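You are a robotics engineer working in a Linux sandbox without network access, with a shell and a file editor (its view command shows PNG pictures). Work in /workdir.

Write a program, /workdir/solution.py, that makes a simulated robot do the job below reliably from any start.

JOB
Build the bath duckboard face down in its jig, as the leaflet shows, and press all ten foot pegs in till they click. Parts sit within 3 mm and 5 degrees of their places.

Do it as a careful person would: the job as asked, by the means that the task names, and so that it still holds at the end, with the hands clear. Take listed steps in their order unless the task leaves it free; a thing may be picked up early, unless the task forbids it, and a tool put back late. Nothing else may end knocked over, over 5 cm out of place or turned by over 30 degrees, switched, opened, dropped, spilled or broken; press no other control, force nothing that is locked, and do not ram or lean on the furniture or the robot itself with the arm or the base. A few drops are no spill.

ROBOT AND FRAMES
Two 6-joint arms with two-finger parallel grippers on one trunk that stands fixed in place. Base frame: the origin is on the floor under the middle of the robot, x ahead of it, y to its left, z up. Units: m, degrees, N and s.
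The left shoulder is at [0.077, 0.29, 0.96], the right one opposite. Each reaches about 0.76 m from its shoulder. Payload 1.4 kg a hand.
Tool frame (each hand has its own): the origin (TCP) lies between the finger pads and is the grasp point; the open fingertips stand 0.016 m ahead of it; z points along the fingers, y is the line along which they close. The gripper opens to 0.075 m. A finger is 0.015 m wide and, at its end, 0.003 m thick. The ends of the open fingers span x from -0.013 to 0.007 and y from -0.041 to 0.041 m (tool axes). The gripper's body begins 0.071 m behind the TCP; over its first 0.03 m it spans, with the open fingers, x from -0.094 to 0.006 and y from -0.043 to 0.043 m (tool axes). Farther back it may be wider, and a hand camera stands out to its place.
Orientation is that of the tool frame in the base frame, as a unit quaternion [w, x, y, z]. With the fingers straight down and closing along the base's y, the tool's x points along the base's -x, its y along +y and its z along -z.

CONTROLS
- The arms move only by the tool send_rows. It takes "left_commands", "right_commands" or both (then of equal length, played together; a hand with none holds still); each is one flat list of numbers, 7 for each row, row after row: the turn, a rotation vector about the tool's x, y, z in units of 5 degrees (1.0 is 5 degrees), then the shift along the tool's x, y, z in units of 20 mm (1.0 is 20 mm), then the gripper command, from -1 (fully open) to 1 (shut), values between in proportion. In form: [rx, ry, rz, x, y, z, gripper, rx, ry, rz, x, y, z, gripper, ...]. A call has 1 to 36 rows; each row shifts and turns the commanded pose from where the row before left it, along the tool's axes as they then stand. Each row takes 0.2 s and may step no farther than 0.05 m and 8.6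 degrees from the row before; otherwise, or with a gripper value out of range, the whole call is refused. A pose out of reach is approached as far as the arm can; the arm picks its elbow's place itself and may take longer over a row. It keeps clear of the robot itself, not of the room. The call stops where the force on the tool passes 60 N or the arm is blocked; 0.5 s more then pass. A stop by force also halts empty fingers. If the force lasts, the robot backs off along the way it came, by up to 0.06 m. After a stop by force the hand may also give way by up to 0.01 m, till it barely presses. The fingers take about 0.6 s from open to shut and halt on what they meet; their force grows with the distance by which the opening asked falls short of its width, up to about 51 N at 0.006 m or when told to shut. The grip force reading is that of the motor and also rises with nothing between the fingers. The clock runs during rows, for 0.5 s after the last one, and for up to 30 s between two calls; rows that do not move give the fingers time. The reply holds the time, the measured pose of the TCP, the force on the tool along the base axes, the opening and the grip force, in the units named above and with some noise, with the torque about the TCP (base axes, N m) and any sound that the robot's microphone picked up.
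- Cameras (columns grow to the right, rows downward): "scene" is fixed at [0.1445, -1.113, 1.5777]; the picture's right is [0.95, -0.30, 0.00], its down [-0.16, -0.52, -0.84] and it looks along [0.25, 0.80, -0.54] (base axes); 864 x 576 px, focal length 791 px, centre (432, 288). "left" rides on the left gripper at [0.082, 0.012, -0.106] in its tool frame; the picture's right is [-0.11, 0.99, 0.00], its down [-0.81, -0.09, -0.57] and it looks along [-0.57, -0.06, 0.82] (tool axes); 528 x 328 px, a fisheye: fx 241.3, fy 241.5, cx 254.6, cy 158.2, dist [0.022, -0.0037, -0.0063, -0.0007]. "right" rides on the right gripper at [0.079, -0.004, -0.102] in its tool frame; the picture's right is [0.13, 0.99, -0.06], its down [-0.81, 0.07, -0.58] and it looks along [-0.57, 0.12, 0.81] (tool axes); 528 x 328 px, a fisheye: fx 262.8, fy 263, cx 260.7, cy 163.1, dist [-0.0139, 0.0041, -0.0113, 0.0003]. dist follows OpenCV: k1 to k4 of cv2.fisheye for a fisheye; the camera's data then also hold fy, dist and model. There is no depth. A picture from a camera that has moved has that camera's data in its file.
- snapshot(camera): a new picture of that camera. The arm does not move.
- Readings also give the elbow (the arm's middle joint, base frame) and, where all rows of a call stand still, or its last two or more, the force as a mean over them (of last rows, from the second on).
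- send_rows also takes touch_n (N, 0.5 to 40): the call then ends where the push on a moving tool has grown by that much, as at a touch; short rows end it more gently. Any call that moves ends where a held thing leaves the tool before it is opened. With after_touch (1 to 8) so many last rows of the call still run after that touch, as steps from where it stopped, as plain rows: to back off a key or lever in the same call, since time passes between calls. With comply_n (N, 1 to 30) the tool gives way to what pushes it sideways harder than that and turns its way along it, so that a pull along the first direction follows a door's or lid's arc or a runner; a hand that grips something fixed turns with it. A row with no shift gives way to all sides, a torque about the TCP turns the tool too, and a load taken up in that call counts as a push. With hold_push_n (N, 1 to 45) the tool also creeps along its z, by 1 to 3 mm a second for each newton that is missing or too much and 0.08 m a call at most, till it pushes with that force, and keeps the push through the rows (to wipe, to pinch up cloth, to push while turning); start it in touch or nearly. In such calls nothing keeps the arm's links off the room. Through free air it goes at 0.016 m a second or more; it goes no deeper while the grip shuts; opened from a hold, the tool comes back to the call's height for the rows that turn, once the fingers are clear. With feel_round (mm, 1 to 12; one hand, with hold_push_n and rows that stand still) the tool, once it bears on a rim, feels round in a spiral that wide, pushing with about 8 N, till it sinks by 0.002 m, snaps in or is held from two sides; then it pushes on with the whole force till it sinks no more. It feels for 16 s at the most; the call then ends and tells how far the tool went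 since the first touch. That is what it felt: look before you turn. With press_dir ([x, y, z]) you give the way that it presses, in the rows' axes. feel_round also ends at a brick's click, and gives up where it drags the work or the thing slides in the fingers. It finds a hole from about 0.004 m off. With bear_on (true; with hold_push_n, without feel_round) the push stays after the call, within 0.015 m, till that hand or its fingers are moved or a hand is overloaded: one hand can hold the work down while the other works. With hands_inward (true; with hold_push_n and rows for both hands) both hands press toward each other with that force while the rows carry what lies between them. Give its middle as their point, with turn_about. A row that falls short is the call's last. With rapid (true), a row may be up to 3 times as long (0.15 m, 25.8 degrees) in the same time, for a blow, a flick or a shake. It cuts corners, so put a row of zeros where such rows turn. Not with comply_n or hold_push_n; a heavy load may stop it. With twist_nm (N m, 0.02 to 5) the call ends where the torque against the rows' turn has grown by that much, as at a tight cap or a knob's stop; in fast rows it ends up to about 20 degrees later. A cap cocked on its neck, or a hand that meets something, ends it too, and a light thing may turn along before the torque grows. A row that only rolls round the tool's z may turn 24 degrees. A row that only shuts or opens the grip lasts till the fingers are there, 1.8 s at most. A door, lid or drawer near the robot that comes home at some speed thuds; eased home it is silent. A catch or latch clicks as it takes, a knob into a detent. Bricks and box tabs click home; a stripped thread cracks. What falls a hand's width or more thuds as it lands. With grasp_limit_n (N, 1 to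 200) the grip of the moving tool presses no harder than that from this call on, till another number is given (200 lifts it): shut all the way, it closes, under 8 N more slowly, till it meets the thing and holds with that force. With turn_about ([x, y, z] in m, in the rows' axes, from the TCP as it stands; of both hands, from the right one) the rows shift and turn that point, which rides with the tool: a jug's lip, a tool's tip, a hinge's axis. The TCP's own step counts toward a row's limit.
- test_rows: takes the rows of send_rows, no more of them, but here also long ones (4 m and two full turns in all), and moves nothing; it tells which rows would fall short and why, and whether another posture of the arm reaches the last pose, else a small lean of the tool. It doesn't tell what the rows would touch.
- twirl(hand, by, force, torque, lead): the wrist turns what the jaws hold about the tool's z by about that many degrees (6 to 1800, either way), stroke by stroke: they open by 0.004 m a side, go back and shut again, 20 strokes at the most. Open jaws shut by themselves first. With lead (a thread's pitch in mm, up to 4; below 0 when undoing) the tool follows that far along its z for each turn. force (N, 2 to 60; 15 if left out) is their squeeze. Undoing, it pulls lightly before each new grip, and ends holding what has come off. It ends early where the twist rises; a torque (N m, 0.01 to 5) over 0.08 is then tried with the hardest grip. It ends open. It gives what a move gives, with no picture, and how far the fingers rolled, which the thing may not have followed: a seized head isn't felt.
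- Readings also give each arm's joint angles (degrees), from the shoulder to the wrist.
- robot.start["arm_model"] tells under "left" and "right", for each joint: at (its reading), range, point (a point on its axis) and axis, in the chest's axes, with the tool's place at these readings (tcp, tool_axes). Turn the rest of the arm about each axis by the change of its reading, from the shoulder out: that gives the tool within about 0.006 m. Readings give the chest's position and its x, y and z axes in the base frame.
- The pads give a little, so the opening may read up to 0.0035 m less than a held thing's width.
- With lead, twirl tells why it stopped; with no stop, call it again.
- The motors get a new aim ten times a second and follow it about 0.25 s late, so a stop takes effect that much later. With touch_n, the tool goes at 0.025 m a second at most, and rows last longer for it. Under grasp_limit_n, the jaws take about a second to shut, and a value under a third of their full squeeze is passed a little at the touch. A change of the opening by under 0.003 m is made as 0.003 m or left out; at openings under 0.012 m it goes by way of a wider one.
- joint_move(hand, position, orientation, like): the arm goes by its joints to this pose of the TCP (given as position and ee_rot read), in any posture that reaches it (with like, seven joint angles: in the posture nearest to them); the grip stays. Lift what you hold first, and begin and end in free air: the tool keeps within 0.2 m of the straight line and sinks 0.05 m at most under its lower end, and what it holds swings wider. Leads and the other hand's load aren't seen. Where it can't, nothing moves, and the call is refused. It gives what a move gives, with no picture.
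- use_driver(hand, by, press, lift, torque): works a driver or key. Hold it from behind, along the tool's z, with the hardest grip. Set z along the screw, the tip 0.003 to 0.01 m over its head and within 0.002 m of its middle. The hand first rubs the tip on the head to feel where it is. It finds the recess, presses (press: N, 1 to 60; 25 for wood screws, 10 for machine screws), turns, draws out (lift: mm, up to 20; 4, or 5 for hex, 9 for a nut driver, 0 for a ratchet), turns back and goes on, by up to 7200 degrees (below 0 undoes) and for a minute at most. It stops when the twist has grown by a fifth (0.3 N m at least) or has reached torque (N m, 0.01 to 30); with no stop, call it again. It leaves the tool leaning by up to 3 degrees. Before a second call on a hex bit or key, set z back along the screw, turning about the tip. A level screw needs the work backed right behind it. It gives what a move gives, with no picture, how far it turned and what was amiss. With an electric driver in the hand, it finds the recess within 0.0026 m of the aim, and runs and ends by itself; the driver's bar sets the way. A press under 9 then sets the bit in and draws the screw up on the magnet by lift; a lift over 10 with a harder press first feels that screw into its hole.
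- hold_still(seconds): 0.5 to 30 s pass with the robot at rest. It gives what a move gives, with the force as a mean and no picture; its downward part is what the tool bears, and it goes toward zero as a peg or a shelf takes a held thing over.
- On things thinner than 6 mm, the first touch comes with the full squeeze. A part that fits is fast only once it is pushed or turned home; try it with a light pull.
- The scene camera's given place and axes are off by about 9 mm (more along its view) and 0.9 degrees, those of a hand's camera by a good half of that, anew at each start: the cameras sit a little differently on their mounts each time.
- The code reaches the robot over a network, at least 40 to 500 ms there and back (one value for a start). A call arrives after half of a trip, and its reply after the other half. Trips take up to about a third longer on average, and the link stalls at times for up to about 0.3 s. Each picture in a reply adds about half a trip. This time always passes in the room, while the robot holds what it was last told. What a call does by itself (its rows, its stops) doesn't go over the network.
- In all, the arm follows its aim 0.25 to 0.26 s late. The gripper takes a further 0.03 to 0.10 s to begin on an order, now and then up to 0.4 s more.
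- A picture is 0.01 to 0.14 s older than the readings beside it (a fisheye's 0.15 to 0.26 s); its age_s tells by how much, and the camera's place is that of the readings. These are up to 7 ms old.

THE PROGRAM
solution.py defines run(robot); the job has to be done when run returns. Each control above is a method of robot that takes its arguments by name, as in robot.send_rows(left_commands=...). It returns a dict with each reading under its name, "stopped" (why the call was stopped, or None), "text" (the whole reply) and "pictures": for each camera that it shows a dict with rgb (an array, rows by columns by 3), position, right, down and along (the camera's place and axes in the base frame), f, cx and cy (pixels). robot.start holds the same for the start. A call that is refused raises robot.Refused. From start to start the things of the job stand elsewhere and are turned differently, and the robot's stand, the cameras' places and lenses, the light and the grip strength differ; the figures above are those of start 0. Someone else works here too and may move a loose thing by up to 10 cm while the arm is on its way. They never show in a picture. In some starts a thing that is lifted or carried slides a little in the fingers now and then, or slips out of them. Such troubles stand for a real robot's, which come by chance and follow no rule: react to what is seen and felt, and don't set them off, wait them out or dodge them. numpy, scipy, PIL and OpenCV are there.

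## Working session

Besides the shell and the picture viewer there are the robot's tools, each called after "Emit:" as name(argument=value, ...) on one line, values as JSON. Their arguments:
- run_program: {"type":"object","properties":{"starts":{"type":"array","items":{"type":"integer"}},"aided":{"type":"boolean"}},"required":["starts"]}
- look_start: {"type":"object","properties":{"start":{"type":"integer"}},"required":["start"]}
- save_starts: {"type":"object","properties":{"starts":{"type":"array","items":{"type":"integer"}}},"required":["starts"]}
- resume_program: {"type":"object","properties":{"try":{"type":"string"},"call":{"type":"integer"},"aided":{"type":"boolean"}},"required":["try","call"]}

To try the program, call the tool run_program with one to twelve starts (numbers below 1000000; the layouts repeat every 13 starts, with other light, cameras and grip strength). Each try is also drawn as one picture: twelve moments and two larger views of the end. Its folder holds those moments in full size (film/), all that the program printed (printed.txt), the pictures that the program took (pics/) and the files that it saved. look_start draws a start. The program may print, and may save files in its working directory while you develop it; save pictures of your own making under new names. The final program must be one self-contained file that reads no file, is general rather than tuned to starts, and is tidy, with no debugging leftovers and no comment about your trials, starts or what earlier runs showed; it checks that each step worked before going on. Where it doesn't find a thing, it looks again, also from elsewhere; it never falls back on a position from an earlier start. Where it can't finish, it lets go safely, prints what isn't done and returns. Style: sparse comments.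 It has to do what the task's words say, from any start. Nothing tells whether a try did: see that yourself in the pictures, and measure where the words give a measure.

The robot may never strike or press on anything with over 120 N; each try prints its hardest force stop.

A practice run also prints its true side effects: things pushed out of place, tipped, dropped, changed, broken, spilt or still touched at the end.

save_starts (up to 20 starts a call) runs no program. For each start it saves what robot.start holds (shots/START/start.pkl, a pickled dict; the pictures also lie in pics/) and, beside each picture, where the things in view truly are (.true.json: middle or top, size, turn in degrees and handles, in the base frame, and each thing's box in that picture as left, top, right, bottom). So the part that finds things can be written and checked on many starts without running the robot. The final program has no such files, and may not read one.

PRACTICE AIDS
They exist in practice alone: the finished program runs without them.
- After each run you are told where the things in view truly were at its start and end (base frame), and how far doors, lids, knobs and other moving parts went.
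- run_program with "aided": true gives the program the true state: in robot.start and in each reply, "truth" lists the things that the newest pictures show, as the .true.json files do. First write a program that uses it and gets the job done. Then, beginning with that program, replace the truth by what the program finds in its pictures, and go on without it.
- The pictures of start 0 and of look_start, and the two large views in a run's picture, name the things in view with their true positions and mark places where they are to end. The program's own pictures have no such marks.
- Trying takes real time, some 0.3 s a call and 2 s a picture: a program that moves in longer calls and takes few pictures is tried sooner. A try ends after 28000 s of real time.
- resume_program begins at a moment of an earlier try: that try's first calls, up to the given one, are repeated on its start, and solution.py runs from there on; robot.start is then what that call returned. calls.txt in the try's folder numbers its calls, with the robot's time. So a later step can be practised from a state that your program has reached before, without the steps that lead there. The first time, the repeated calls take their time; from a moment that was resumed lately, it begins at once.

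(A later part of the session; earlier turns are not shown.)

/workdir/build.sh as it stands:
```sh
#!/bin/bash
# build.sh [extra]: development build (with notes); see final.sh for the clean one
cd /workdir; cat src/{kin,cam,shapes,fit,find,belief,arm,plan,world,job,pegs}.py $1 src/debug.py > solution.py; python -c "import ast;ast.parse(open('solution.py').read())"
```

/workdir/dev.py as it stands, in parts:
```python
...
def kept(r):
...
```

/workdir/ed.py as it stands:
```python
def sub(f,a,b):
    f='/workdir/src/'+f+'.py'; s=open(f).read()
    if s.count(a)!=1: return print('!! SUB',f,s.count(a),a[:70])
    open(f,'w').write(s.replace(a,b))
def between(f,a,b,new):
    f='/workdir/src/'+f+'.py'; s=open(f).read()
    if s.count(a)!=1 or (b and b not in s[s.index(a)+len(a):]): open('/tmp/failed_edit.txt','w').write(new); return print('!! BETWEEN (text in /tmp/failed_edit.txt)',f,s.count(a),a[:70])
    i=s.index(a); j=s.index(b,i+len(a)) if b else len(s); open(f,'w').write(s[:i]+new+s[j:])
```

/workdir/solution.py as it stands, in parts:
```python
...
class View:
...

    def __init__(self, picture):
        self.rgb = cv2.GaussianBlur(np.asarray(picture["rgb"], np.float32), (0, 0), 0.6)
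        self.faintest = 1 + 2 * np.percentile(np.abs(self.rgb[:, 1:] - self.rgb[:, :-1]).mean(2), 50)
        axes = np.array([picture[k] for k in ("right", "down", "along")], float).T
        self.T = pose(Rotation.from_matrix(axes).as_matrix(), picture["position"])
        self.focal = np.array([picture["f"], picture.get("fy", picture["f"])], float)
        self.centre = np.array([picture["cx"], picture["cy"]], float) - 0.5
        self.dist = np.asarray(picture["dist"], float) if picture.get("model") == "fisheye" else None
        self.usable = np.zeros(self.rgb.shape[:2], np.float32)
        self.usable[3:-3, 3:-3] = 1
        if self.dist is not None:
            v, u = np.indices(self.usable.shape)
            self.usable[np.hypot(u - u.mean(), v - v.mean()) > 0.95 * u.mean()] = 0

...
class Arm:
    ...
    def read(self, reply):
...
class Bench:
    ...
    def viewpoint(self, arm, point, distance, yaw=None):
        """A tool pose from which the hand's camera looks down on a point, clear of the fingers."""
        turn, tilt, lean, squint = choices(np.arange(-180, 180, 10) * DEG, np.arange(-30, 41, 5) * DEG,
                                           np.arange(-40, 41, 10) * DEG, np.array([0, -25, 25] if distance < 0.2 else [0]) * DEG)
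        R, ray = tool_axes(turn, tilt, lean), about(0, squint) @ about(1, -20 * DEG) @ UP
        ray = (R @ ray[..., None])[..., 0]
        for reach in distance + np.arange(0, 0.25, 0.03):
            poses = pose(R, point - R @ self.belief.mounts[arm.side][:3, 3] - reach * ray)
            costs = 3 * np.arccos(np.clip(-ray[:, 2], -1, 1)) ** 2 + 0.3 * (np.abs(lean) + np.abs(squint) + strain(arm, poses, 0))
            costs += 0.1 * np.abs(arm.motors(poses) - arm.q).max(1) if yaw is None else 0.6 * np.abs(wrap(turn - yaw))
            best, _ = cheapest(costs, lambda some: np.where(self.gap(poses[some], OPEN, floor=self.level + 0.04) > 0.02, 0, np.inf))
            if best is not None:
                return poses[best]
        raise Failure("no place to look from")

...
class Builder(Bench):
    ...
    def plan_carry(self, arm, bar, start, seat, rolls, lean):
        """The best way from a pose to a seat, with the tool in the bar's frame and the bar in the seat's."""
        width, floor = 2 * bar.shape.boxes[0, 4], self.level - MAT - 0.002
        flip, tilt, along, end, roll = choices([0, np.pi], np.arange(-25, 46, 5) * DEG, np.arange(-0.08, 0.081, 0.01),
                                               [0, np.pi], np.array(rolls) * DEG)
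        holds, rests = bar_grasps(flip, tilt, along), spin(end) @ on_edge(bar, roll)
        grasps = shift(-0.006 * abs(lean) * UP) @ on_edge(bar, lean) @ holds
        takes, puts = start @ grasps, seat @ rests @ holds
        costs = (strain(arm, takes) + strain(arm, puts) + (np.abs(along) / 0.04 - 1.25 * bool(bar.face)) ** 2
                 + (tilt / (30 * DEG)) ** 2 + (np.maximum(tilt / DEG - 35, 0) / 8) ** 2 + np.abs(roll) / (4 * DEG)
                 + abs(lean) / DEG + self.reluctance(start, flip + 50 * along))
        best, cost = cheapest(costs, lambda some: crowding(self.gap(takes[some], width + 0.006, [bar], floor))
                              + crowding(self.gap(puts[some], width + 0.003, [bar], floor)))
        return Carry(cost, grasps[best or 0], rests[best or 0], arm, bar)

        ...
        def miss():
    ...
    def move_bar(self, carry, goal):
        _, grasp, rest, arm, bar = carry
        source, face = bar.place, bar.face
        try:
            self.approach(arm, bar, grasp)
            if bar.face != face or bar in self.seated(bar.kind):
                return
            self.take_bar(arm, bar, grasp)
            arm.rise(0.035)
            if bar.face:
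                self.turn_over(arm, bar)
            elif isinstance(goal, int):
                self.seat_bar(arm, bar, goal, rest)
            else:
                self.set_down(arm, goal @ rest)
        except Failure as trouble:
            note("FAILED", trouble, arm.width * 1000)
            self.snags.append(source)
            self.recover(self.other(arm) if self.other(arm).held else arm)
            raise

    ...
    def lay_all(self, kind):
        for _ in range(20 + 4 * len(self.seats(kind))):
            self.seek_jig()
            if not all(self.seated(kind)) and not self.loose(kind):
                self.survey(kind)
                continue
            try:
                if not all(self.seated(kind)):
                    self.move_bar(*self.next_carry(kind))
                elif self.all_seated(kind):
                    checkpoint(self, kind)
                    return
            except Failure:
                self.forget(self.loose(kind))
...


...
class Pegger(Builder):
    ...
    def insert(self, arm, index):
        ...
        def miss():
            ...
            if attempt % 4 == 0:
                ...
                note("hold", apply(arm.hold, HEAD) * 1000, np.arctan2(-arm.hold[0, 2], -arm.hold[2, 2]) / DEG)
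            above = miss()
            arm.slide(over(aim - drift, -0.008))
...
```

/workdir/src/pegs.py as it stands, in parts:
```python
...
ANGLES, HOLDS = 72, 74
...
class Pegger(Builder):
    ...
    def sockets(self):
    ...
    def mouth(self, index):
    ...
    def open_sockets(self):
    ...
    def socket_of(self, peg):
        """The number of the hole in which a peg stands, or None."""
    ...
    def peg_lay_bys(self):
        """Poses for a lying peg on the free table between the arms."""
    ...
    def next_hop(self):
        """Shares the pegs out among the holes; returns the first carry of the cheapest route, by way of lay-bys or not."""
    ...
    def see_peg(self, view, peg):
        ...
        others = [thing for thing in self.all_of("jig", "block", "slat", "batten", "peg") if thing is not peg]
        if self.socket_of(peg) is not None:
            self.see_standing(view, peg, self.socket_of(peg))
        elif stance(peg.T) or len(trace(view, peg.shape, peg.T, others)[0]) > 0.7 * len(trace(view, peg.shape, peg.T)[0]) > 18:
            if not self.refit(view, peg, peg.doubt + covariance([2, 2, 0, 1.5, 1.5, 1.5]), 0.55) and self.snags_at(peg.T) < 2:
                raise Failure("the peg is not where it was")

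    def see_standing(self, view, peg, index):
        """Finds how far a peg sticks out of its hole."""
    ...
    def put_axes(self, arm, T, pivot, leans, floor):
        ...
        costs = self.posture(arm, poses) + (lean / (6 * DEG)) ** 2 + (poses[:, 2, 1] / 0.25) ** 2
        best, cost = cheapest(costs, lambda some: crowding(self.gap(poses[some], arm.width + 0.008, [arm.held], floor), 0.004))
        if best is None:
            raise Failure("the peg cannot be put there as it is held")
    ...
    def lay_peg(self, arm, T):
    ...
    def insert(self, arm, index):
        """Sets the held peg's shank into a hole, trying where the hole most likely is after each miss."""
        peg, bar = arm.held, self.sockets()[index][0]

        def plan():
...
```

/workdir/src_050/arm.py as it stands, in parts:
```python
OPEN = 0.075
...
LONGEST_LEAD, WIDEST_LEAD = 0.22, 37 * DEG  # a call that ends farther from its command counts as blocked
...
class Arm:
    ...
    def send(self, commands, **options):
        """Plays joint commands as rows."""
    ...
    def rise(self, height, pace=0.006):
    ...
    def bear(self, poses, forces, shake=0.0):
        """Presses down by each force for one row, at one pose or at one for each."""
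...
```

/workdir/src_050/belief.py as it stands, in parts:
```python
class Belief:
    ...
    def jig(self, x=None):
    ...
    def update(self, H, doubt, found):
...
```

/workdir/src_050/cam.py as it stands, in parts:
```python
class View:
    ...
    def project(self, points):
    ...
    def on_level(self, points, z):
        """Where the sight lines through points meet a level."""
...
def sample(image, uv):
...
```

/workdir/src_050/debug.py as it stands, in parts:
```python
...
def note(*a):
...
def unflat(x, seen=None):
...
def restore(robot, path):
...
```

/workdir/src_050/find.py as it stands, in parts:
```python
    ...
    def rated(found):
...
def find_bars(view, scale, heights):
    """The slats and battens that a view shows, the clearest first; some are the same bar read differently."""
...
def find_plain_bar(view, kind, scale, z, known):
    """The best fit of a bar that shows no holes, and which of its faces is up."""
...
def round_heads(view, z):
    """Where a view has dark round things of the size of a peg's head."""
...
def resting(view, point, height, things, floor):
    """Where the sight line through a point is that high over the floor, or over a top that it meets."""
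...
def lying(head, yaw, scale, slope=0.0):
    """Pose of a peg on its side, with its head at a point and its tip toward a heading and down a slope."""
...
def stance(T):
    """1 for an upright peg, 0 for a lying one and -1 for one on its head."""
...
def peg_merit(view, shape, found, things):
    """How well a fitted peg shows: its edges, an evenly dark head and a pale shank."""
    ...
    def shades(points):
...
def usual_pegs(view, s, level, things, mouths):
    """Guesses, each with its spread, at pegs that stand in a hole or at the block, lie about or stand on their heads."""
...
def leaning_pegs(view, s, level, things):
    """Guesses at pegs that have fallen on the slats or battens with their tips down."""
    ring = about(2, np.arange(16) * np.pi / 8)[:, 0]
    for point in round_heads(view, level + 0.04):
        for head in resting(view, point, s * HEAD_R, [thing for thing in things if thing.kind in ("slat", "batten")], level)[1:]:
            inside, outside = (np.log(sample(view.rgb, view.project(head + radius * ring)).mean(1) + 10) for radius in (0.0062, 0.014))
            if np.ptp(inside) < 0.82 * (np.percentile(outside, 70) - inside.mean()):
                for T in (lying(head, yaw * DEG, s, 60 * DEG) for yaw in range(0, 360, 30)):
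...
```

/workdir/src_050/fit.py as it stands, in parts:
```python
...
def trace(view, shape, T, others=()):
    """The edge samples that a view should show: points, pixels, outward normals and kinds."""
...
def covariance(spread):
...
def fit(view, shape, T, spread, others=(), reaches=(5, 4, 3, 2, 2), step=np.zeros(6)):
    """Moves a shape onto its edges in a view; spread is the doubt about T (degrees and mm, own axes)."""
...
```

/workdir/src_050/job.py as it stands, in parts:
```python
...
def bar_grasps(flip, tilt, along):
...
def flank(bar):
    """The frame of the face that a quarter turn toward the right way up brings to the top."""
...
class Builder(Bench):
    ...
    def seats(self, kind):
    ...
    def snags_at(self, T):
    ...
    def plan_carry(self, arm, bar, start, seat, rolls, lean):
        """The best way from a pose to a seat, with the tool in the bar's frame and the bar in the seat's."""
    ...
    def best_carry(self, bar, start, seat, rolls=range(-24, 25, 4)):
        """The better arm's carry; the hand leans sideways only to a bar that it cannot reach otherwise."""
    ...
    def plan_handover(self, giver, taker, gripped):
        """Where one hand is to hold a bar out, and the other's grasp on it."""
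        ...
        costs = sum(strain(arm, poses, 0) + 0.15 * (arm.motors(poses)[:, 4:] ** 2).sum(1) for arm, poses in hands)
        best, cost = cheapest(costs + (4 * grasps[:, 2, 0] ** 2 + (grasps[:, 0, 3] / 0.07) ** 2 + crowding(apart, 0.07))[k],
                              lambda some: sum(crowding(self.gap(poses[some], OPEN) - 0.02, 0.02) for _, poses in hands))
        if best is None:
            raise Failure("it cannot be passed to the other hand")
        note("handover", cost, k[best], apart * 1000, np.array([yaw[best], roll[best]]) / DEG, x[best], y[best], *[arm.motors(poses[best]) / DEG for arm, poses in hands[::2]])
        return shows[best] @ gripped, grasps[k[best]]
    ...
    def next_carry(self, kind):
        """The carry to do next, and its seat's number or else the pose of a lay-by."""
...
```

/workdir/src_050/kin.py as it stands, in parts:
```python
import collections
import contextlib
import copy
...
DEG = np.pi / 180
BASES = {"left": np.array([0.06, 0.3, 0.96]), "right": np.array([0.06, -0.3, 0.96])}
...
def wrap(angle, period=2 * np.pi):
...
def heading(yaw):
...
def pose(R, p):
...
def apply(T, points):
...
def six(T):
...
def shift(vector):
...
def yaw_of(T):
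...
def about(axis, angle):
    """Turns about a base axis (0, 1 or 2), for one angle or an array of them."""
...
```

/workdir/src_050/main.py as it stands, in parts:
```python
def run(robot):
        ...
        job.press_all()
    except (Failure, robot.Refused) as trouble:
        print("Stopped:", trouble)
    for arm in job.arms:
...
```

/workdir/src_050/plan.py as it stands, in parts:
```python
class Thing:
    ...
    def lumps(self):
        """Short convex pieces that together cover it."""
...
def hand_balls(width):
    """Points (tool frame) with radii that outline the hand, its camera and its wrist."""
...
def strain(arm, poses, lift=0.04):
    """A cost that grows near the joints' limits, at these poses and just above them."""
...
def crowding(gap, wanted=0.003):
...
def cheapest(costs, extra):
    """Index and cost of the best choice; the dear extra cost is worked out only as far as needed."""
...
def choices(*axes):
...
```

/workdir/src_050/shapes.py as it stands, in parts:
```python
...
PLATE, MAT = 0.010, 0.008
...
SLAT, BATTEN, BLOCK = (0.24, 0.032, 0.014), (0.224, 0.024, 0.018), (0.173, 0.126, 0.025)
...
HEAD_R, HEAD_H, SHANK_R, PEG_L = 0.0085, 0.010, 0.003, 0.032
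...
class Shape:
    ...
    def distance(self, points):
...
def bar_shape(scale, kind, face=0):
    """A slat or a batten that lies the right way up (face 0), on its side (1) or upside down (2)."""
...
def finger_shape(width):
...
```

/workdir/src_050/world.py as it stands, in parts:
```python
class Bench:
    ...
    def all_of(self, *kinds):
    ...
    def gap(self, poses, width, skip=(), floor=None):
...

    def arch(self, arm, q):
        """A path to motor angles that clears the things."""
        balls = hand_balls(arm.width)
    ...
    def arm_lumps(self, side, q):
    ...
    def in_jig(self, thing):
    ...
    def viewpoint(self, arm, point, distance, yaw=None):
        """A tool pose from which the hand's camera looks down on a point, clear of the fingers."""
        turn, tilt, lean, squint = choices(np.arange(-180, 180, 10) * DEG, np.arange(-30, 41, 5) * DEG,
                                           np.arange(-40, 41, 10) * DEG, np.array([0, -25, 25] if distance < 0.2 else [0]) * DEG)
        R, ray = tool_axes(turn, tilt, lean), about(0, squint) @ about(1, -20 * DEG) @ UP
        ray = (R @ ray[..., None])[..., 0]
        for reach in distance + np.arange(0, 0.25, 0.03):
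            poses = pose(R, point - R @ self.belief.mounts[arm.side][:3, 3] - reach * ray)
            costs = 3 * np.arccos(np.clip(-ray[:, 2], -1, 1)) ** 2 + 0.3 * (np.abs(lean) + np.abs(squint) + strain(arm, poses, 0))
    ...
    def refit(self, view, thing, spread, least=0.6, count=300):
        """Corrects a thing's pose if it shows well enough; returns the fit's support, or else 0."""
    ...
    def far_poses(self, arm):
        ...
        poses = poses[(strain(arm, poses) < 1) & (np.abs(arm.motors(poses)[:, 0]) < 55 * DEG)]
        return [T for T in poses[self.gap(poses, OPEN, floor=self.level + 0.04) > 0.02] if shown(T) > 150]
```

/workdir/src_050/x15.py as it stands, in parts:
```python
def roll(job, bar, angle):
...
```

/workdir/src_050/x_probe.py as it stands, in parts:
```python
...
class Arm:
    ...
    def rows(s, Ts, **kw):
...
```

```bash
cd /workdir && cat > final.py <<'EOF'
# final.py [out]: clean build without notes; reports unused names and long lines
import ast,re,sys,collections
parts='kin cam shapes fit find belief arm plan world job pegs main'.split()
text=''.join(open(f'src/{p}.py').read() for p in parts)
text=''.join(l for l in text.splitlines(True) if not re.match(r'\s*(note|keep|checkpoint)\(',l) and l.strip()!='above = miss()')
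text=text.replace('except Failure as trouble:','except Failure:')
tree=ast.parse(text); lines=text.split('\n')
for f in ast.walk(tree):
    if isinstance(f,ast.FunctionDef):
        names=[n for n in ast.walk(f) if isinstance(n,ast.Name)]
        used={n.id for n in names if isinstance(n.ctx,ast.Load)}
        for n in names:
            if n.id not in used and n.id!='_':
                if n.id=='cost': lines[n.lineno-1]=lines[n.lineno-1].replace('best, cost =','best, _ ='); lines[n.lineno]=re.sub(r'^   ( +lambda)',r'\1',lines[n.lineno])
                else: print('unused local',f.name,n.id)
        for a in f.args.args:
            if a.arg not in used and a.arg!='self': print('unused arg',f.name,a.arg)
text='\n'.join(lines); tree=ast.parse(text)
loads=collections.Counter([n.id for n in ast.walk(tree) if isinstance(n,ast.Name) and isinstance(n.ctx,ast.Load)]+[n.attr for n in ast.walk(tree) if isinstance(n,ast.Attribute) and isinstance(n.ctx,ast.Load)])
defs=[n.name for n in ast.walk(tree) if isinstance(n,(ast.FunctionDef,ast.ClassDef))]+[n.id for s in tree.body if isinstance(s,ast.Assign) for t in s.targets for n in ast.walk(t) if isinstance(n,ast.Name)]+[n.attr for n in ast.walk(tree) if isinstance(n,ast.Attribute) and isinstance(n.ctx,ast.Store)]+[a.asname or a.name for s in tree.body if isinstance(s,(ast.Import,ast.ImportFrom)) for a in s.names]
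print('unused',{d for d in defs if not loads[d]}-{'run','__init__'})
import builtins
stored={n.id for n in ast.walk(tree) if isinstance(n,ast.Name) and not isinstance(n.ctx,ast.Load)}|{n.arg for n in ast.walk(tree) if isinstance(n,ast.arg)}|set(defs)|{n.name for n in ast.walk(tree) if isinstance(n,ast.ExceptHandler)}
print('undefined',{n.id for n in ast.walk(tree) if isinstance(n,ast.Name)}-stored-set(dir(builtins)))
print(len(lines),'lines; over 120:',sum(len(l)>120 for l in lines),'over 130:',sum(len(l)>130 for l in lines))
open(sys.argv[1] if len(sys.argv)>1 else 'solution.py','w').write(text)
EOF
python final.py v/clean.py; awk 'length>120 {print length": "$0}' v/clean.py
```

```text
unused local insert peg
unused set()
undefined set()
2061 lines; over 120: 40 over 130: 10
125:     points = np.stack(np.meshgrid(np.arange(0.15, 0.85, cell), np.arange(-0.65, 0.8, cell), [z], indexing="ij"), -1)[:, :, 0]
123:             if hits >= min(len(holes), 3) and not any(np.allclose(T, other, atol=[0.05] * 3 + [0.004]) for other in poses):
131:         wooden = len(shades) > 25 and np.median(shades @ [1, 0, -1]) > 0.15 and np.percentile(np.abs(np.diff(shades.T)), 90) < 0.08
121:     """Guesses, each with its spread, at pegs that stand in a hole or at the block, lie about or stand on their heads."""
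124:         for middle, way in itertools.product(resting(view, point, s * HEAD_R, things, level - MAT / 3), (yaw, yaw + np.pi)):
129:         if any(thing.kind == "block" and thing.shape.distance(apply(inv(thing.T), top) * [1, 1, 0]) < 0.008 for thing in things):
129:         for head in resting(view, point, s * HEAD_R, [thing for thing in things if thing.kind in ("slat", "batten")], level)[1:]:
135:             inside, outside = (np.log(sample(view.rgb, view.project(head + radius * ring)).mean(1) + 10) for radius in (0.0062, 0.014))
142:             rated.append(found._replace(support=peg_merit(view, shape, found, near), information=found.information + inv(covariance(spread))))
126:         base, joints, sag, tool, drift = (self.x[self.index[side, key]] for key in ("base", "joints", "sag", "tool", "drift"))
126:             self.read(self.robot.send_rows(**{self.side + "_commands": np.ravel(rows[first:first + 36]).tolist()}, **options))
129:         sizes = np.max([norm(J @ leads[..., None], axis=1) / LONGEST_LEAD, leads[:, 1:4].sum(1, keepdims=True) / WIDEST_LEAD], 0)
133:         self.send(np.r_[path + leads / np.maximum(sizes / 1.45, 1) + dither, (path + leads / np.maximum(sizes, 1))[-1:]] - self.bias)
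132:         return lumps + [np.r_[chain[-1] + 0.07 * ball, apply(T, hand_balls(OPEN)[:, :3]), apply(T, [0.08, 0, -0.12] + 0.03 * ball)]]
129:                                            np.arange(-40, 41, 10) * DEG, np.array([0, -25, 25] if distance < 0.2 else [0]) * DEG)
130:             costs = 3 * np.arccos(np.clip(-ray[:, 2], -1, 1)) ** 2 + 0.3 * (np.abs(lean) + np.abs(squint) + strain(arm, poses, 0))
132:             best, _ = cheapest(costs, lambda some: np.where(self.gap(poses[some], OPEN, floor=self.level + 0.04) > 0.02, 0, np.inf))
125:         fits = [fit(view, finger_shape(width), np.eye(4), doubt, reaches=(3, 2, 2), step=six(T)) for view, _, width in shots]
122:         x, y, yaw, tilt = choices(np.arange(-0.27, 0.01, 0.09), np.arange(-0.36, 0.25, 0.12), np.arange(0, 360, 30) * DEG,
124:             return not bar.face and norm(T[:2, 3]) < 0.003 and T[2, 3] + 0.1 * abs(T[2, 0]) < 0.0026 and abs(T[1, 0]) < 0.03
128:         for kind, found in find_bars(view, self.scale, self.level + np.array([0.013] if view.dist is None else [0.013, 0.035])):
127:             T = pose(about(2, wrap(yaw_of(found.T), np.pi)), view.on_level(found.T[:3, 3], self.level + BLOCK[2] * self.scale))
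122:             best = min((self.plan_carry(arm, bar, start, seat, rolls, lean * DEG) for arm in self.arms for lean in leans),
128:             if not (self.refit(view, bar, [3, 1.5, 2, 5, 5, 4], 0.8) or self.refit(view, bar, [8, 3, 3, 8, 8, 6], least, 3000)):
125:         k, yaw, roll, x, y = choices(np.flatnonzero(apart > 0.02), np.arange(0, 360, 15) * DEG, np.arange(-90, 91, 15) * DEG,
132:         hands = [(arm, shows @ grasp @ step) for arm, grasp in ((giver, gripped), (taker, grasps[k])) for step in (np.eye(4), back)]
121:         best, _ = cheapest(costs + (4 * grasps[:, 2, 0] ** 2 + (grasps[:, 0, 3] / 0.07) ** 2 + crowding(apart, 0.07))[k],
128:         turned = Thing(bar.kind, bar_shape(self.scale, bar.kind, bar.face - 1), giver.T @ giver.hold @ flank(bar), bar.face - 1)
130:                 arm.rise(min(self.level - np.concatenate(Thing("load", arm.held.shape, arm.T @ arm.hold).lumps())[:, 2].min(), 0))
129:         options = [(self.best_carry(bar, bar.T, bar.T, [0]) if bar.face else self.best_carry(bar, bar.T, seats[index]), 0, index)
131:         costs = (drawback + (lean / (12 * DEG)) ** 2 + (skew / 20) ** 2 + 50 * np.abs(aside) + 0.3 * (tilt / (30 * DEG) - 0.6) ** 2
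122:         return next((k for k in self.open_sockets() if stance(peg.T) > 0 and norm((peg.place - self.mouth(k))[:2]) < 0.007
129:             peg.sure = (stance(peg.T) > 0 and found.count >= 24 and not self.in_jig(peg)) or norm((peg.place - focus)[:2]) < 0.04
136:         return [lying(spot, yaw * DEG, self.scale) for spot in spots[np.argsort(-room, kind="stable")[:2]] for yaw in range(0, 360, 15)]
123:         """Shares the pegs out among the holes; returns the first carry of the cheapest route, by way of lay-bys or not."""
132:         puts[:, first:last, :ANGLES] = np.min([np.roll(takes[:, first:last, :ANGLES], k, 2) + 0.2 * k * k for k in range(-4, 5)], 0)
127:         elif stance(peg.T) or len(trace(view, peg.shape, peg.T, others)[0]) > 0.7 * len(trace(view, peg.shape, peg.T)[0]) > 18:
126:             if not self.refit(view, peg, peg.doubt + covariance([2, 2, 0, 1.5, 1.5, 1.5]), 0.55) and self.snags_at(peg.T) < 2:
124:         best, _ = cheapest(costs, lambda some: crowding(self.gap(poses[some], arm.width + 0.008, [arm.held], floor), 0.004))
123:                 return self.lay_peg(arm, max(self.peg_lay_bys(), key=lambda T: T[0, 2] - norm(T[:3, 3] - BASES[arm.side])))
```

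```bash
cd /workdir && cp -r src src_pretidy && cat > e8.py <<'EOF'
from ed import *
sub('kin','''import collections
''','''"""Builds the bath duckboard face down in its jig: five slats, two battens, then ten foot pegs."""
import collections
''')
sub('find','''    points = np.stack(np.meshgrid(np.arange(0.15, 0.85, cell), np.arange(-0.65, 0.8, cell), [z], indexing="ij"), -1)[:, :, 0]
''','''    x, y = np.meshgrid(np.arange(0.15, 0.85, cell), np.arange(-0.65, 0.8, cell), indexing="ij")
    points = np.dstack([x, y, np.full(x.shape, z)])
''')
sub('find','''            if hits >= min(len(holes), 3) and not any(np.allclose(T, other, atol=[0.05] * 3 + [0.004]) for other in poses):
''','''            repeats = (np.allclose(T, other, atol=[0.05] * 3 + [0.004]) for other in poses)
            if hits >= min(len(holes), 3) and not any(repeats):
''')
sub('find','''        wooden = len(shades) > 25 and np.median(shades @ [1, 0, -1]) > 0.15 and np.percentile(np.abs(np.diff(shades.T)), 90) < 0.08
''','''        wooden = (len(shades) > 25 and np.median(shades @ [1, 0, -1]) > 0.15
                  and np.percentile(np.abs(np.diff(shades.T)), 90) < 0.08)
''')
sub('find','''"""Guesses, each with its spread, at pegs that stand in a hole or at the block, lie about or stand on their heads."""''','''"""Guesses, with spreads, at pegs that stand in a hole or at the block, lie about or stand on their heads."""''')
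sub('find','''        for middle, way in itertools.product(resting(view, point, s * HEAD_R, things, level - MAT / 3), (yaw, yaw + np.pi)):
            yield lying(middle - 0.016 * s * heading(way), way, s), [8, 6, 0.1, 3, 3, 3]
''','''        for middle in resting(view, point, s * HEAD_R, things, level - MAT / 3):
            for way in (yaw, yaw + np.pi):
                yield lying(middle - 0.016 * s * heading(way), way, s), [8, 6, 0.1, 3, 3, 3]
    blocks = [thing for thing in things if thing.kind == "block"]
''')
sub('find','''        if any(thing.kind == "block" and thing.shape.distance(apply(inv(thing.T), top) * [1, 1, 0]) < 0.008 for thing in things):
''','''        if any(block.shape.distance(apply(inv(block.T), top) * [1, 1, 0]) < 0.008 for block in blocks):
''')
sub('find','''    for point in round_heads(view, level + 0.04):
        for head in resting(view, point, s * HEAD_R, [thing for thing in things if thing.kind in ("slat", "batten")], level)[1:]:
            inside, outside = (np.log(sample(view.rgb, view.project(head + radius * ring)).mean(1) + 10) for radius in (0.0062, 0.014))
''','''    bars = [thing for thing in things if thing.kind in ("slat", "batten")]
    for point in round_heads(view, level + 0.04):
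        for head in resting(view, point, s * HEAD_R, bars, level)[1:]:
            inside, outside = (np.log(sample(view.rgb, view.project(head + radius * ring)).mean(1) + 10)
                               for radius in (0.0062, 0.014))
''')
sub('find','''            rated.append(found._replace(support=peg_merit(view, shape, found, near), information=found.information + inv(covariance(spread))))
''','''            rated.append(found._replace(support=peg_merit(view, shape, found, near),
                                        information=found.information + inv(covariance(spread))))
''')
sub('belief','''        base, joints, sag, tool, drift = (self.x[self.index[side, key]] for key in ("base", "joints", "sag", "tool", "drift"))
''','''        base, joints, sag, tool, drift = (self.x[self.index[side, key]] for key in
                                          ("base", "joints", "sag", "tool", "drift"))
''')
sub('arm','''            self.read(self.robot.send_rows(**{self.side + "_commands": np.ravel(rows[first:first + 36]).tolist()}, **options))
''','''            options[self.side + "_commands"] = np.ravel(rows[first:first + 36]).tolist()
            self.read(self.robot.send_rows(**options))
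''')
sub('arm','''        sizes = np.max([norm(J @ leads[..., None], axis=1) / LONGEST_LEAD, leads[:, 1:4].sum(1, keepdims=True) / WIDEST_LEAD], 0)
''','''        sizes = np.maximum(norm(J @ leads[..., None], axis=1) / LONGEST_LEAD,
                           leads[:, 1:4].sum(1, keepdims=True) / WIDEST_LEAD)
''')
sub('arm','''        self.send(np.r_[path + leads / np.maximum(sizes / 1.45, 1) + dither, (path + leads / np.maximum(sizes, 1))[-1:]] - self.bias)
''','''        hard, eased = path + leads / np.maximum(sizes / 1.45, 1), path + leads / np.maximum(sizes, 1)
        self.send(np.r_[hard + dither, eased[-1:]] - self.bias)
''')
sub('world','''        return lumps + [np.r_[chain[-1] + 0.07 * ball, apply(T, hand_balls(OPEN)[:, :3]), apply(T, [0.08, 0, -0.12] + 0.03 * ball)]]
''','''        hand = apply(T, np.r_[hand_balls(OPEN)[:, :3], [0.08, 0, -0.12] + 0.03 * ball])
        return lumps + [np.r_[chain[-1] + 0.07 * ball, hand]]
''')
sub('world','''        turn, tilt, lean, squint = choices(np.arange(-180, 180, 10) * DEG, np.arange(-30, 41, 5) * DEG,
                                           np.arange(-40, 41, 10) * DEG, np.array([0, -25, 25] if distance < 0.2 else [0]) * DEG)
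''','''        squints = np.array([0, -25, 25] if distance < 0.2 else [0]) * DEG
        turn, tilt, lean, squint = choices(np.arange(-180, 180, 10) * DEG, np.arange(-30, 41, 5) * DEG,
                                           np.arange(-40, 41, 10) * DEG, squints)
''')
sub('world','''            costs = 3 * np.arccos(np.clip(-ray[:, 2], -1, 1)) ** 2 + 0.3 * (np.abs(lean) + np.abs(squint) + strain(arm, poses, 0))
''','''            costs = 3 * slant ** 2 + 0.3 * (np.abs(lean) + np.abs(squint) + strain(arm, poses, 0))
''')
sub('world','''        ray = (R @ ray[..., None])[..., 0]
''','''        ray = (R @ ray[..., None])[..., 0]
        slant = np.arccos(np.clip(-ray[:, 2], -1, 1))
''')
sub('world','''np.where(self.gap(poses[some], OPEN, floor=self.level + 0.04) > 0.02, 0, np.inf))''','''np.where(self.aloft(poses[some]), 0, np.inf))''')
sub('world','''poses[self.gap(poses, OPEN, floor=self.level + 0.04) > 0.02] if''','''poses[self.aloft(poses)] if''')
sub('world','''    def arch(self, arm, q):
''','''    def aloft(self, poses):
        return self.gap(poses, OPEN, floor=self.level + 0.04) > 0.02

    def arch(self, arm, q):
''')
sub('world','''        fits = [fit(view, finger_shape(width), np.eye(4), doubt, reaches=(3, 2, 2), step=six(T)) for view, _, width in shots]
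''','''        fits = [fit(view, finger_shape(width), np.eye(4), doubt, reaches=(3, 2, 2), step=six(T))
                for view, _, width in shots]
''')
sub('world','''np.arange(-0.36, 0.25, 0.12), np.arange(0, 360, 30) * DEG,
                                  np.array([-35, 15, 55]) * DEG)''','''np.arange(-0.36, 0.25, 0.12),
                                  np.arange(0, 360, 30) * DEG, np.array([-35, 15, 55]) * DEG)''')
sub('job','''            return not bar.face and norm(T[:2, 3]) < 0.003 and T[2, 3] + 0.1 * abs(T[2, 0]) < 0.0026 and abs(T[1, 0]) < 0.03
''','''            height = T[2, 3] + 0.1 * abs(T[2, 0])
            return not bar.face and norm(T[:2, 3]) < 0.003 and height < 0.0026 and abs(T[1, 0]) < 0.03
''')
sub('job','''        for kind, found in find_bars(view, self.scale, self.level + np.array([0.013] if view.dist is None else [0.013, 0.035])):
''','''        heights = self.level + np.array([0.013] if view.dist is None else [0.013, 0.035])
        for kind, found in find_bars(view, self.scale, heights):
''')
sub('job','''            T = pose(about(2, wrap(yaw_of(found.T), np.pi)), view.on_level(found.T[:3, 3], self.level + BLOCK[2] * self.scale))
''','''            top = view.on_level(found.T[:3, 3], self.level + BLOCK[2] * self.scale)
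            T = pose(about(2, wrap(yaw_of(found.T), np.pi)), top)
''')
sub('job','''            best = min((self.plan_carry(arm, bar, start, seat, rolls, lean * DEG) for arm in self.arms for lean in leans),
                       key=lambda carry: carry.cost)
''','''            carries = [self.plan_carry(arm, bar, start, seat, rolls, lean * DEG) for arm in self.arms for lean in leans]
            best = min(carries, key=lambda carry: carry.cost)
''')
sub('job','''            if not (self.refit(view, bar, [3, 1.5, 2, 5, 5, 4], 0.8) or self.refit(view, bar, [8, 3, 3, 8, 8, 6], least, 3000)):
''','''            if not (self.refit(view, bar, [3, 1.5, 2, 5, 5, 4], 0.8)
                    or self.refit(view, bar, [8, 3, 3, 8, 8, 6], least, 3000)):
''')
sub('job','''np.arange(0, 360, 15) * DEG, np.arange(-90, 91, 15) * DEG,
                                     [0.36, 0.42], [-0.08, 0, 0.08])''','''np.arange(0, 360, 15) * DEG,
                                     np.arange(-90, 91, 15) * DEG, [0.36, 0.42], [-0.08, 0, 0.08])''')
sub('job','''        hands = [(arm, shows @ grasp @ step) for arm, grasp in ((giver, gripped), (taker, grasps[k])) for step in (np.eye(4), back)]
''','''        hands = [(arm, shows @ grasp @ step) for arm, grasp in ((giver, gripped), (taker, grasps[k]))
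                 for step in (np.eye(4), back)]
''')
sub('job','''        best, cost = cheapest(costs + (4 * grasps[:, 2, 0] ** 2 + (grasps[:, 0, 3] / 0.07) ** 2 + crowding(apart, 0.07))[k],
                              lambda some: sum(crowding(self.gap(poses[some], OPEN) - 0.02, 0.02) for _, poses in hands))
''','''        costs += (4 * grasps[:, 2, 0] ** 2 + (grasps[:, 0, 3] / 0.07) ** 2 + crowding(apart, 0.07))[k]
        best, _ = cheapest(costs, lambda some: sum(crowding(self.gap(poses[some], OPEN) - 0.02, 0.02)
                                                   for _, poses in hands))
''')
sub('job','''note("handover", cost, k[best]''','''note("handover", k[best]''')
sub('job','''        turned = Thing(bar.kind, bar_shape(self.scale, bar.kind, bar.face - 1), giver.T @ giver.hold @ flank(bar), bar.face - 1)
''','''        face = bar.face - 1
        turned = Thing(bar.kind, bar_shape(self.scale, bar.kind, face), giver.T @ giver.hold @ flank(bar), face)
''')
sub('job','''                arm.rise(min(self.level - np.concatenate(Thing("load", arm.held.shape, arm.T @ arm.hold).lumps())[:, 2].min(), 0))
''','''                corners = np.concatenate(Thing("load", arm.held.shape, arm.T @ arm.hold).lumps())
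                arm.rise(min(self.level - corners[:, 2].min(), 0))
''')
sub('job','''        options = [(self.best_carry(bar, bar.T, bar.T, [0]) if bar.face else self.best_carry(bar, bar.T, seats[index]), 0, index)
                   for bar in bars]
''','''        options = [(self.best_carry(bar, bar.T, bar.T, [0]), 0, index) for bar in bars if bar.face]
        options += [(self.best_carry(bar, bar.T, seats[index]), 0, index) for bar in bars if not bar.face]
''')
sub('pegs','''        costs = (drawback + (lean / (12 * DEG)) ** 2 + (skew / 20) ** 2 + 50 * np.abs(aside) + 0.3 * (tilt / (30 * DEG) - 0.6) ** 2
                 + (np.maximum''','''        costs = (drawback + (lean / (12 * DEG)) ** 2 + (skew / 20) ** 2 + 50 * np.abs(aside)
                 + 0.3 * (tilt / (30 * DEG) - 0.6) ** 2 + (np.maximum''')
sub('pegs','''        return next((k for k in self.open_sockets() if stance(peg.T) > 0 and norm((peg.place - self.mouth(k))[:2]) < 0.007
                     and apply(peg.T, self.tip)[2] < self.mouth(k)[2] - 0.007), None)
''','''        for k in self.open_sockets():
            sunk = self.mouth(k)[2] - apply(peg.T, self.tip)[2]
            if stance(peg.T) > 0 and norm((peg.place - self.mouth(k))[:2]) < 0.007 and sunk > 0.007:
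                return k
        return None
''')
sub('pegs','''            peg.sure = (stance(peg.T) > 0 and found.count >= 24 and not self.in_jig(peg)) or norm((peg.place - focus)[:2]) < 0.04
''','''            at_block = stance(peg.T) > 0 and found.count >= 24 and not self.in_jig(peg)
            peg.sure = at_block or norm((peg.place - focus)[:2]) < 0.04
''')
sub('pegs','''        return [lying(spot, yaw * DEG, self.scale) for spot in spots[np.argsort(-room, kind="stable")[:2]] for yaw in range(0, 360, 15)]
''','''        roomiest = spots[np.argsort(-room, kind="stable")[:2]]
        return [lying(spot, yaw * DEG, self.scale) for spot in roomiest for yaw in range(0, 360, 15)]
''')
sub('pegs','''"""Shares the pegs out among the holes; returns the first carry of the cheapest route, by way of lay-bys or not."""''','''"""Shares the pegs out among the holes; returns the first carry of the cheapest route."""''')
sub('pegs','''        puts[:, first:last, :ANGLES] = np.min([np.roll(takes[:, first:last, :ANGLES], k, 2) + 0.2 * k * k for k in range(-4, 5)], 0)
''','''        slanted = [np.roll(takes[:, first:last, :ANGLES], k, 2) + 0.2 * k * k for k in range(-4, 5)]
        puts[:, first:last, :ANGLES] = np.min(slanted, 0)
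''')
sub('pegs','''        if self.socket_of(peg) is not None:
            self.see_standing(view, peg, self.socket_of(peg))
        elif stance(peg.T) or len(trace(view, peg.shape, peg.T, others)[0]) > 0.7 * len(trace(view, peg.shape, peg.T)[0]) > 18:
            if not self.refit(view, peg, peg.doubt + covariance([2, 2, 0, 1.5, 1.5, 1.5]), 0.55) and self.snags_at(peg.T) < 2:
''','''        shown, whole = (len(trace(view, peg.shape, peg.T, screens)[0]) for screens in (others, ()))
        if self.socket_of(peg) is not None:
            self.see_standing(view, peg, self.socket_of(peg))
        elif stance(peg.T) or shown > 0.7 * whole > 18:
            doubt = peg.doubt + covariance([2, 2, 0, 1.5, 1.5, 1.5])
            if not self.refit(view, peg, doubt, 0.55) and self.snags_at(peg.T) < 2:
''')
sub('pegs','''        best, cost = cheapest(costs, lambda some: crowding(self.gap(poses[some], arm.width + 0.008, [arm.held], floor), 0.004))
''','''        opening = arm.width + 0.008
        best, cost = cheapest(costs, lambda some: crowding(self.gap(poses[some], opening, [arm.held], floor), 0.004))
''')
sub('pegs','''                return self.lay_peg(arm, max(self.peg_lay_bys(), key=lambda T: T[0, 2] - norm(T[:3, 3] - BASES[arm.side])))
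''','''                spot = max(self.peg_lay_bys(), key=lambda T: T[0, 2] - norm(T[:3, 3] - BASES[arm.side]))
                return self.lay_peg(arm, spot)
''')
sub('pegs','''        peg, bar = arm.held, self.sockets()[index][0]
''','''        bar = self.sockets()[index][0]
''')
EOF
python e8.py; python final.py v/clean.py; awk 'length>120 {print length": "$0}' v/clean.py; grep -n '#' v/clean.py; ./build.sh src/main.py
```

```text
unused set()
undefined set()
2099 lines; over 120: 0 over 130: 0
746:            stoop[self.index[side, "base"][1]] = 0.8 * DEG  # the trunk's pitch, which both arms share
830:LONGEST_LEAD, WIDEST_LEAD = 0.22, 37 * DEG  # a call that ends farther from its command counts as blocked
1222:            # A row of holes also fits, though less well, a hole or two along.
1616:            # A command far below a bar that is held up would shove it outward, so the command keeps near it.
1634:            # Drawn against the stop at its lower edge, a slat that stands aslant drops in whole.
1720:PINCHES = [Pinch(0.0, 0.0, 0.032, False, 0.0),  # round the head
1721:           Pinch(0.011, 0.001, 0.046, True, 2.0),  # from head to tip
1722:           Pinch(0.015, 0.003, 0.020, False, 1.5),  # round the shank
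1723:           Pinch(0.0, 0.012, 0.026, True, 2.0)]  # by the head's faces, above the shank
1725:GRIP_DEPTH = 0.002  # how far the fingertips reach past the middle of a head that is to be pressed
1885:        # The arms press least hard at the far holes, so these come first, while the parts can still give.
2003:            # A tip that misses skids outward, so the hole is nowhere along its track.
```

```bash
cd /workdir && python - <<'EOF'
from ed import *
sub('main','''    except (Failure, robot.Refused) as trouble:
''','''    except Exception as trouble:
        note(traceback.format_exc())
''')
EOF
cat > t75.py <<'EOF'
import sys,pickle,numpy as np
def load(d):
    g={'__name__':'x'}
    for f in 'kin cam shapes fit find belief arm plan world job pegs debug'.split(): exec(open(f'{d}/{f}.py').read(),g)
    g['note']=lambda *a:None
    return g
out=[]
for d in ('src_pretidy','src'):
    g=load(d); globals().update({k:v for k,v in g.items() if not k.startswith('__')})
    b=restore(None,'runs/050_start163/peg5.pkl'); R=[]
    K=unflat(pickle.load(open('runs/049_start163/kept.pkl','rb')))
    for i in (75,154,170):
        v=copy.copy(K[i][0]); v.usable=np.float32(np.unpackbits(v.usable)).reshape(v.rgb.shape[:2]); v.rgb=np.float32(v.rgb)
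        th=b.all_of('jig','block','slat','batten')
        R.append(np.array([T for T,_ in leaning_pegs(v,b.scale,b.level,th)])); R.append(np.array([T for T,_ in usual_pegs(v,b.scale,b.level,th,[])]))
    R.append(find_plain_bar(v,'batten',b.scale,b.level+.02,[])[0].T); R.append(np.array([f.T for _,f in find_bars(v,b.scale,[b.level+.035])]))
    R+=list(b.plan_handover(*b.arms,bar_grasps(np.array([0.]),np.array([.2]),np.array([.05]))[0]))
    R.append(b.viewpoint(b.arms[0],b.jig.place,.17)); R.append(np.concatenate(b.arm_lumps('left',b.arms[0].q)))
    R.append(b.next_hop().grasp); R.append(np.array(b.peg_lay_bys()))
    a=b.arms[1]; a.send=lambda c,**k:R.append(c); a.bear(a.T,[3,20,40],1.)
    s=b.all_of('slat')[0]; s.T=shift([0,.3,0])@s.T; R.append(b.next_carry('slat')[0].grasp)
    out.append(R)
print([(np.shape(a),bool(np.allclose(a,b))) for a,b in zip(*out)])
EOF
python t75.py; python final.py v/clean.py; ./build.sh src/main.py
```

```text
unused set()
undefined set()
2099 lines; over 120: 0 over 130: 0Traceback (most recent call last):
  File "/workdir/t75.py", line 17, in <module>
    R+=list(b.plan_handover(*b.arms,bar_grasps(np.array([0.]),np.array([.2]),np.array([.05]))[0]))
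            ~~~~~~~~~~~~~~~^^^^^^^^^^^^^^^^^^^^^^^^^^^^^^^^^^^^^^^^^^^^^^^^^^^^^^^^^^^^^^^^^^^^^^
  File "<string>", line 214, in plan_handover
x.Failure: it cannot be passed to the other hand
```

```bash
cd /workdir && sed -i 's/b.plan_handover(\*b.arms,bar_grasps/b.plan_handover(*b.arms,inv(flank(b.all_of("batten")[0]))@bar_grasps/' t75.py && cat >> t75.py <<'EOF'
bad=[]
for gi,flip,tilt,along in itertools.product((0,1),(0,np.pi),(-20,0,25,45),(-.07,-.04,0.0,.05)):
    bar=Thing('slat',bar_shape(b.scale,'slat',1),np.eye(4),1)
    try: b.plan_handover(b.arms[gi],b.arms[1-gi],inv(flank(bar))@bar_grasps(np.array([flip]),np.array([tilt*DEG]),np.array([along]))[0])
    except Failure: bad.append((gi,round(flip),tilt,along))
print(len(bad),bad)
EOF
python t75.py
```

```text
[((0,), True), ((181, 4, 4), True), ((34, 4, 4), True), ((273, 4, 4), True), ((20, 4, 4), True), ((177, 4, 4), True), ((4, 4), True), ((1, 4, 4), True), ((4, 4), True), ((4, 4), True), ((4, 4), True), ((370, 3), True), ((4, 4), True), ((48, 4, 4), True), ((4, 6), True), ((4, 4), True)]
12 [(0, 0, -20, -0.07), (0, 0, -20, -0.04), (0, 0, 45, 0.05), (0, 3, -20, 0.05), (0, 3, 45, -0.07), (0, 3, 45, -0.04), (1, 0, -20, -0.07), (1, 0, -20, -0.04), (1, 0, 45, 0.05), (1, 3, -20, 0.05), (1, 3, 45, -0.07), (1, 3, 45, -0.04)]
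```

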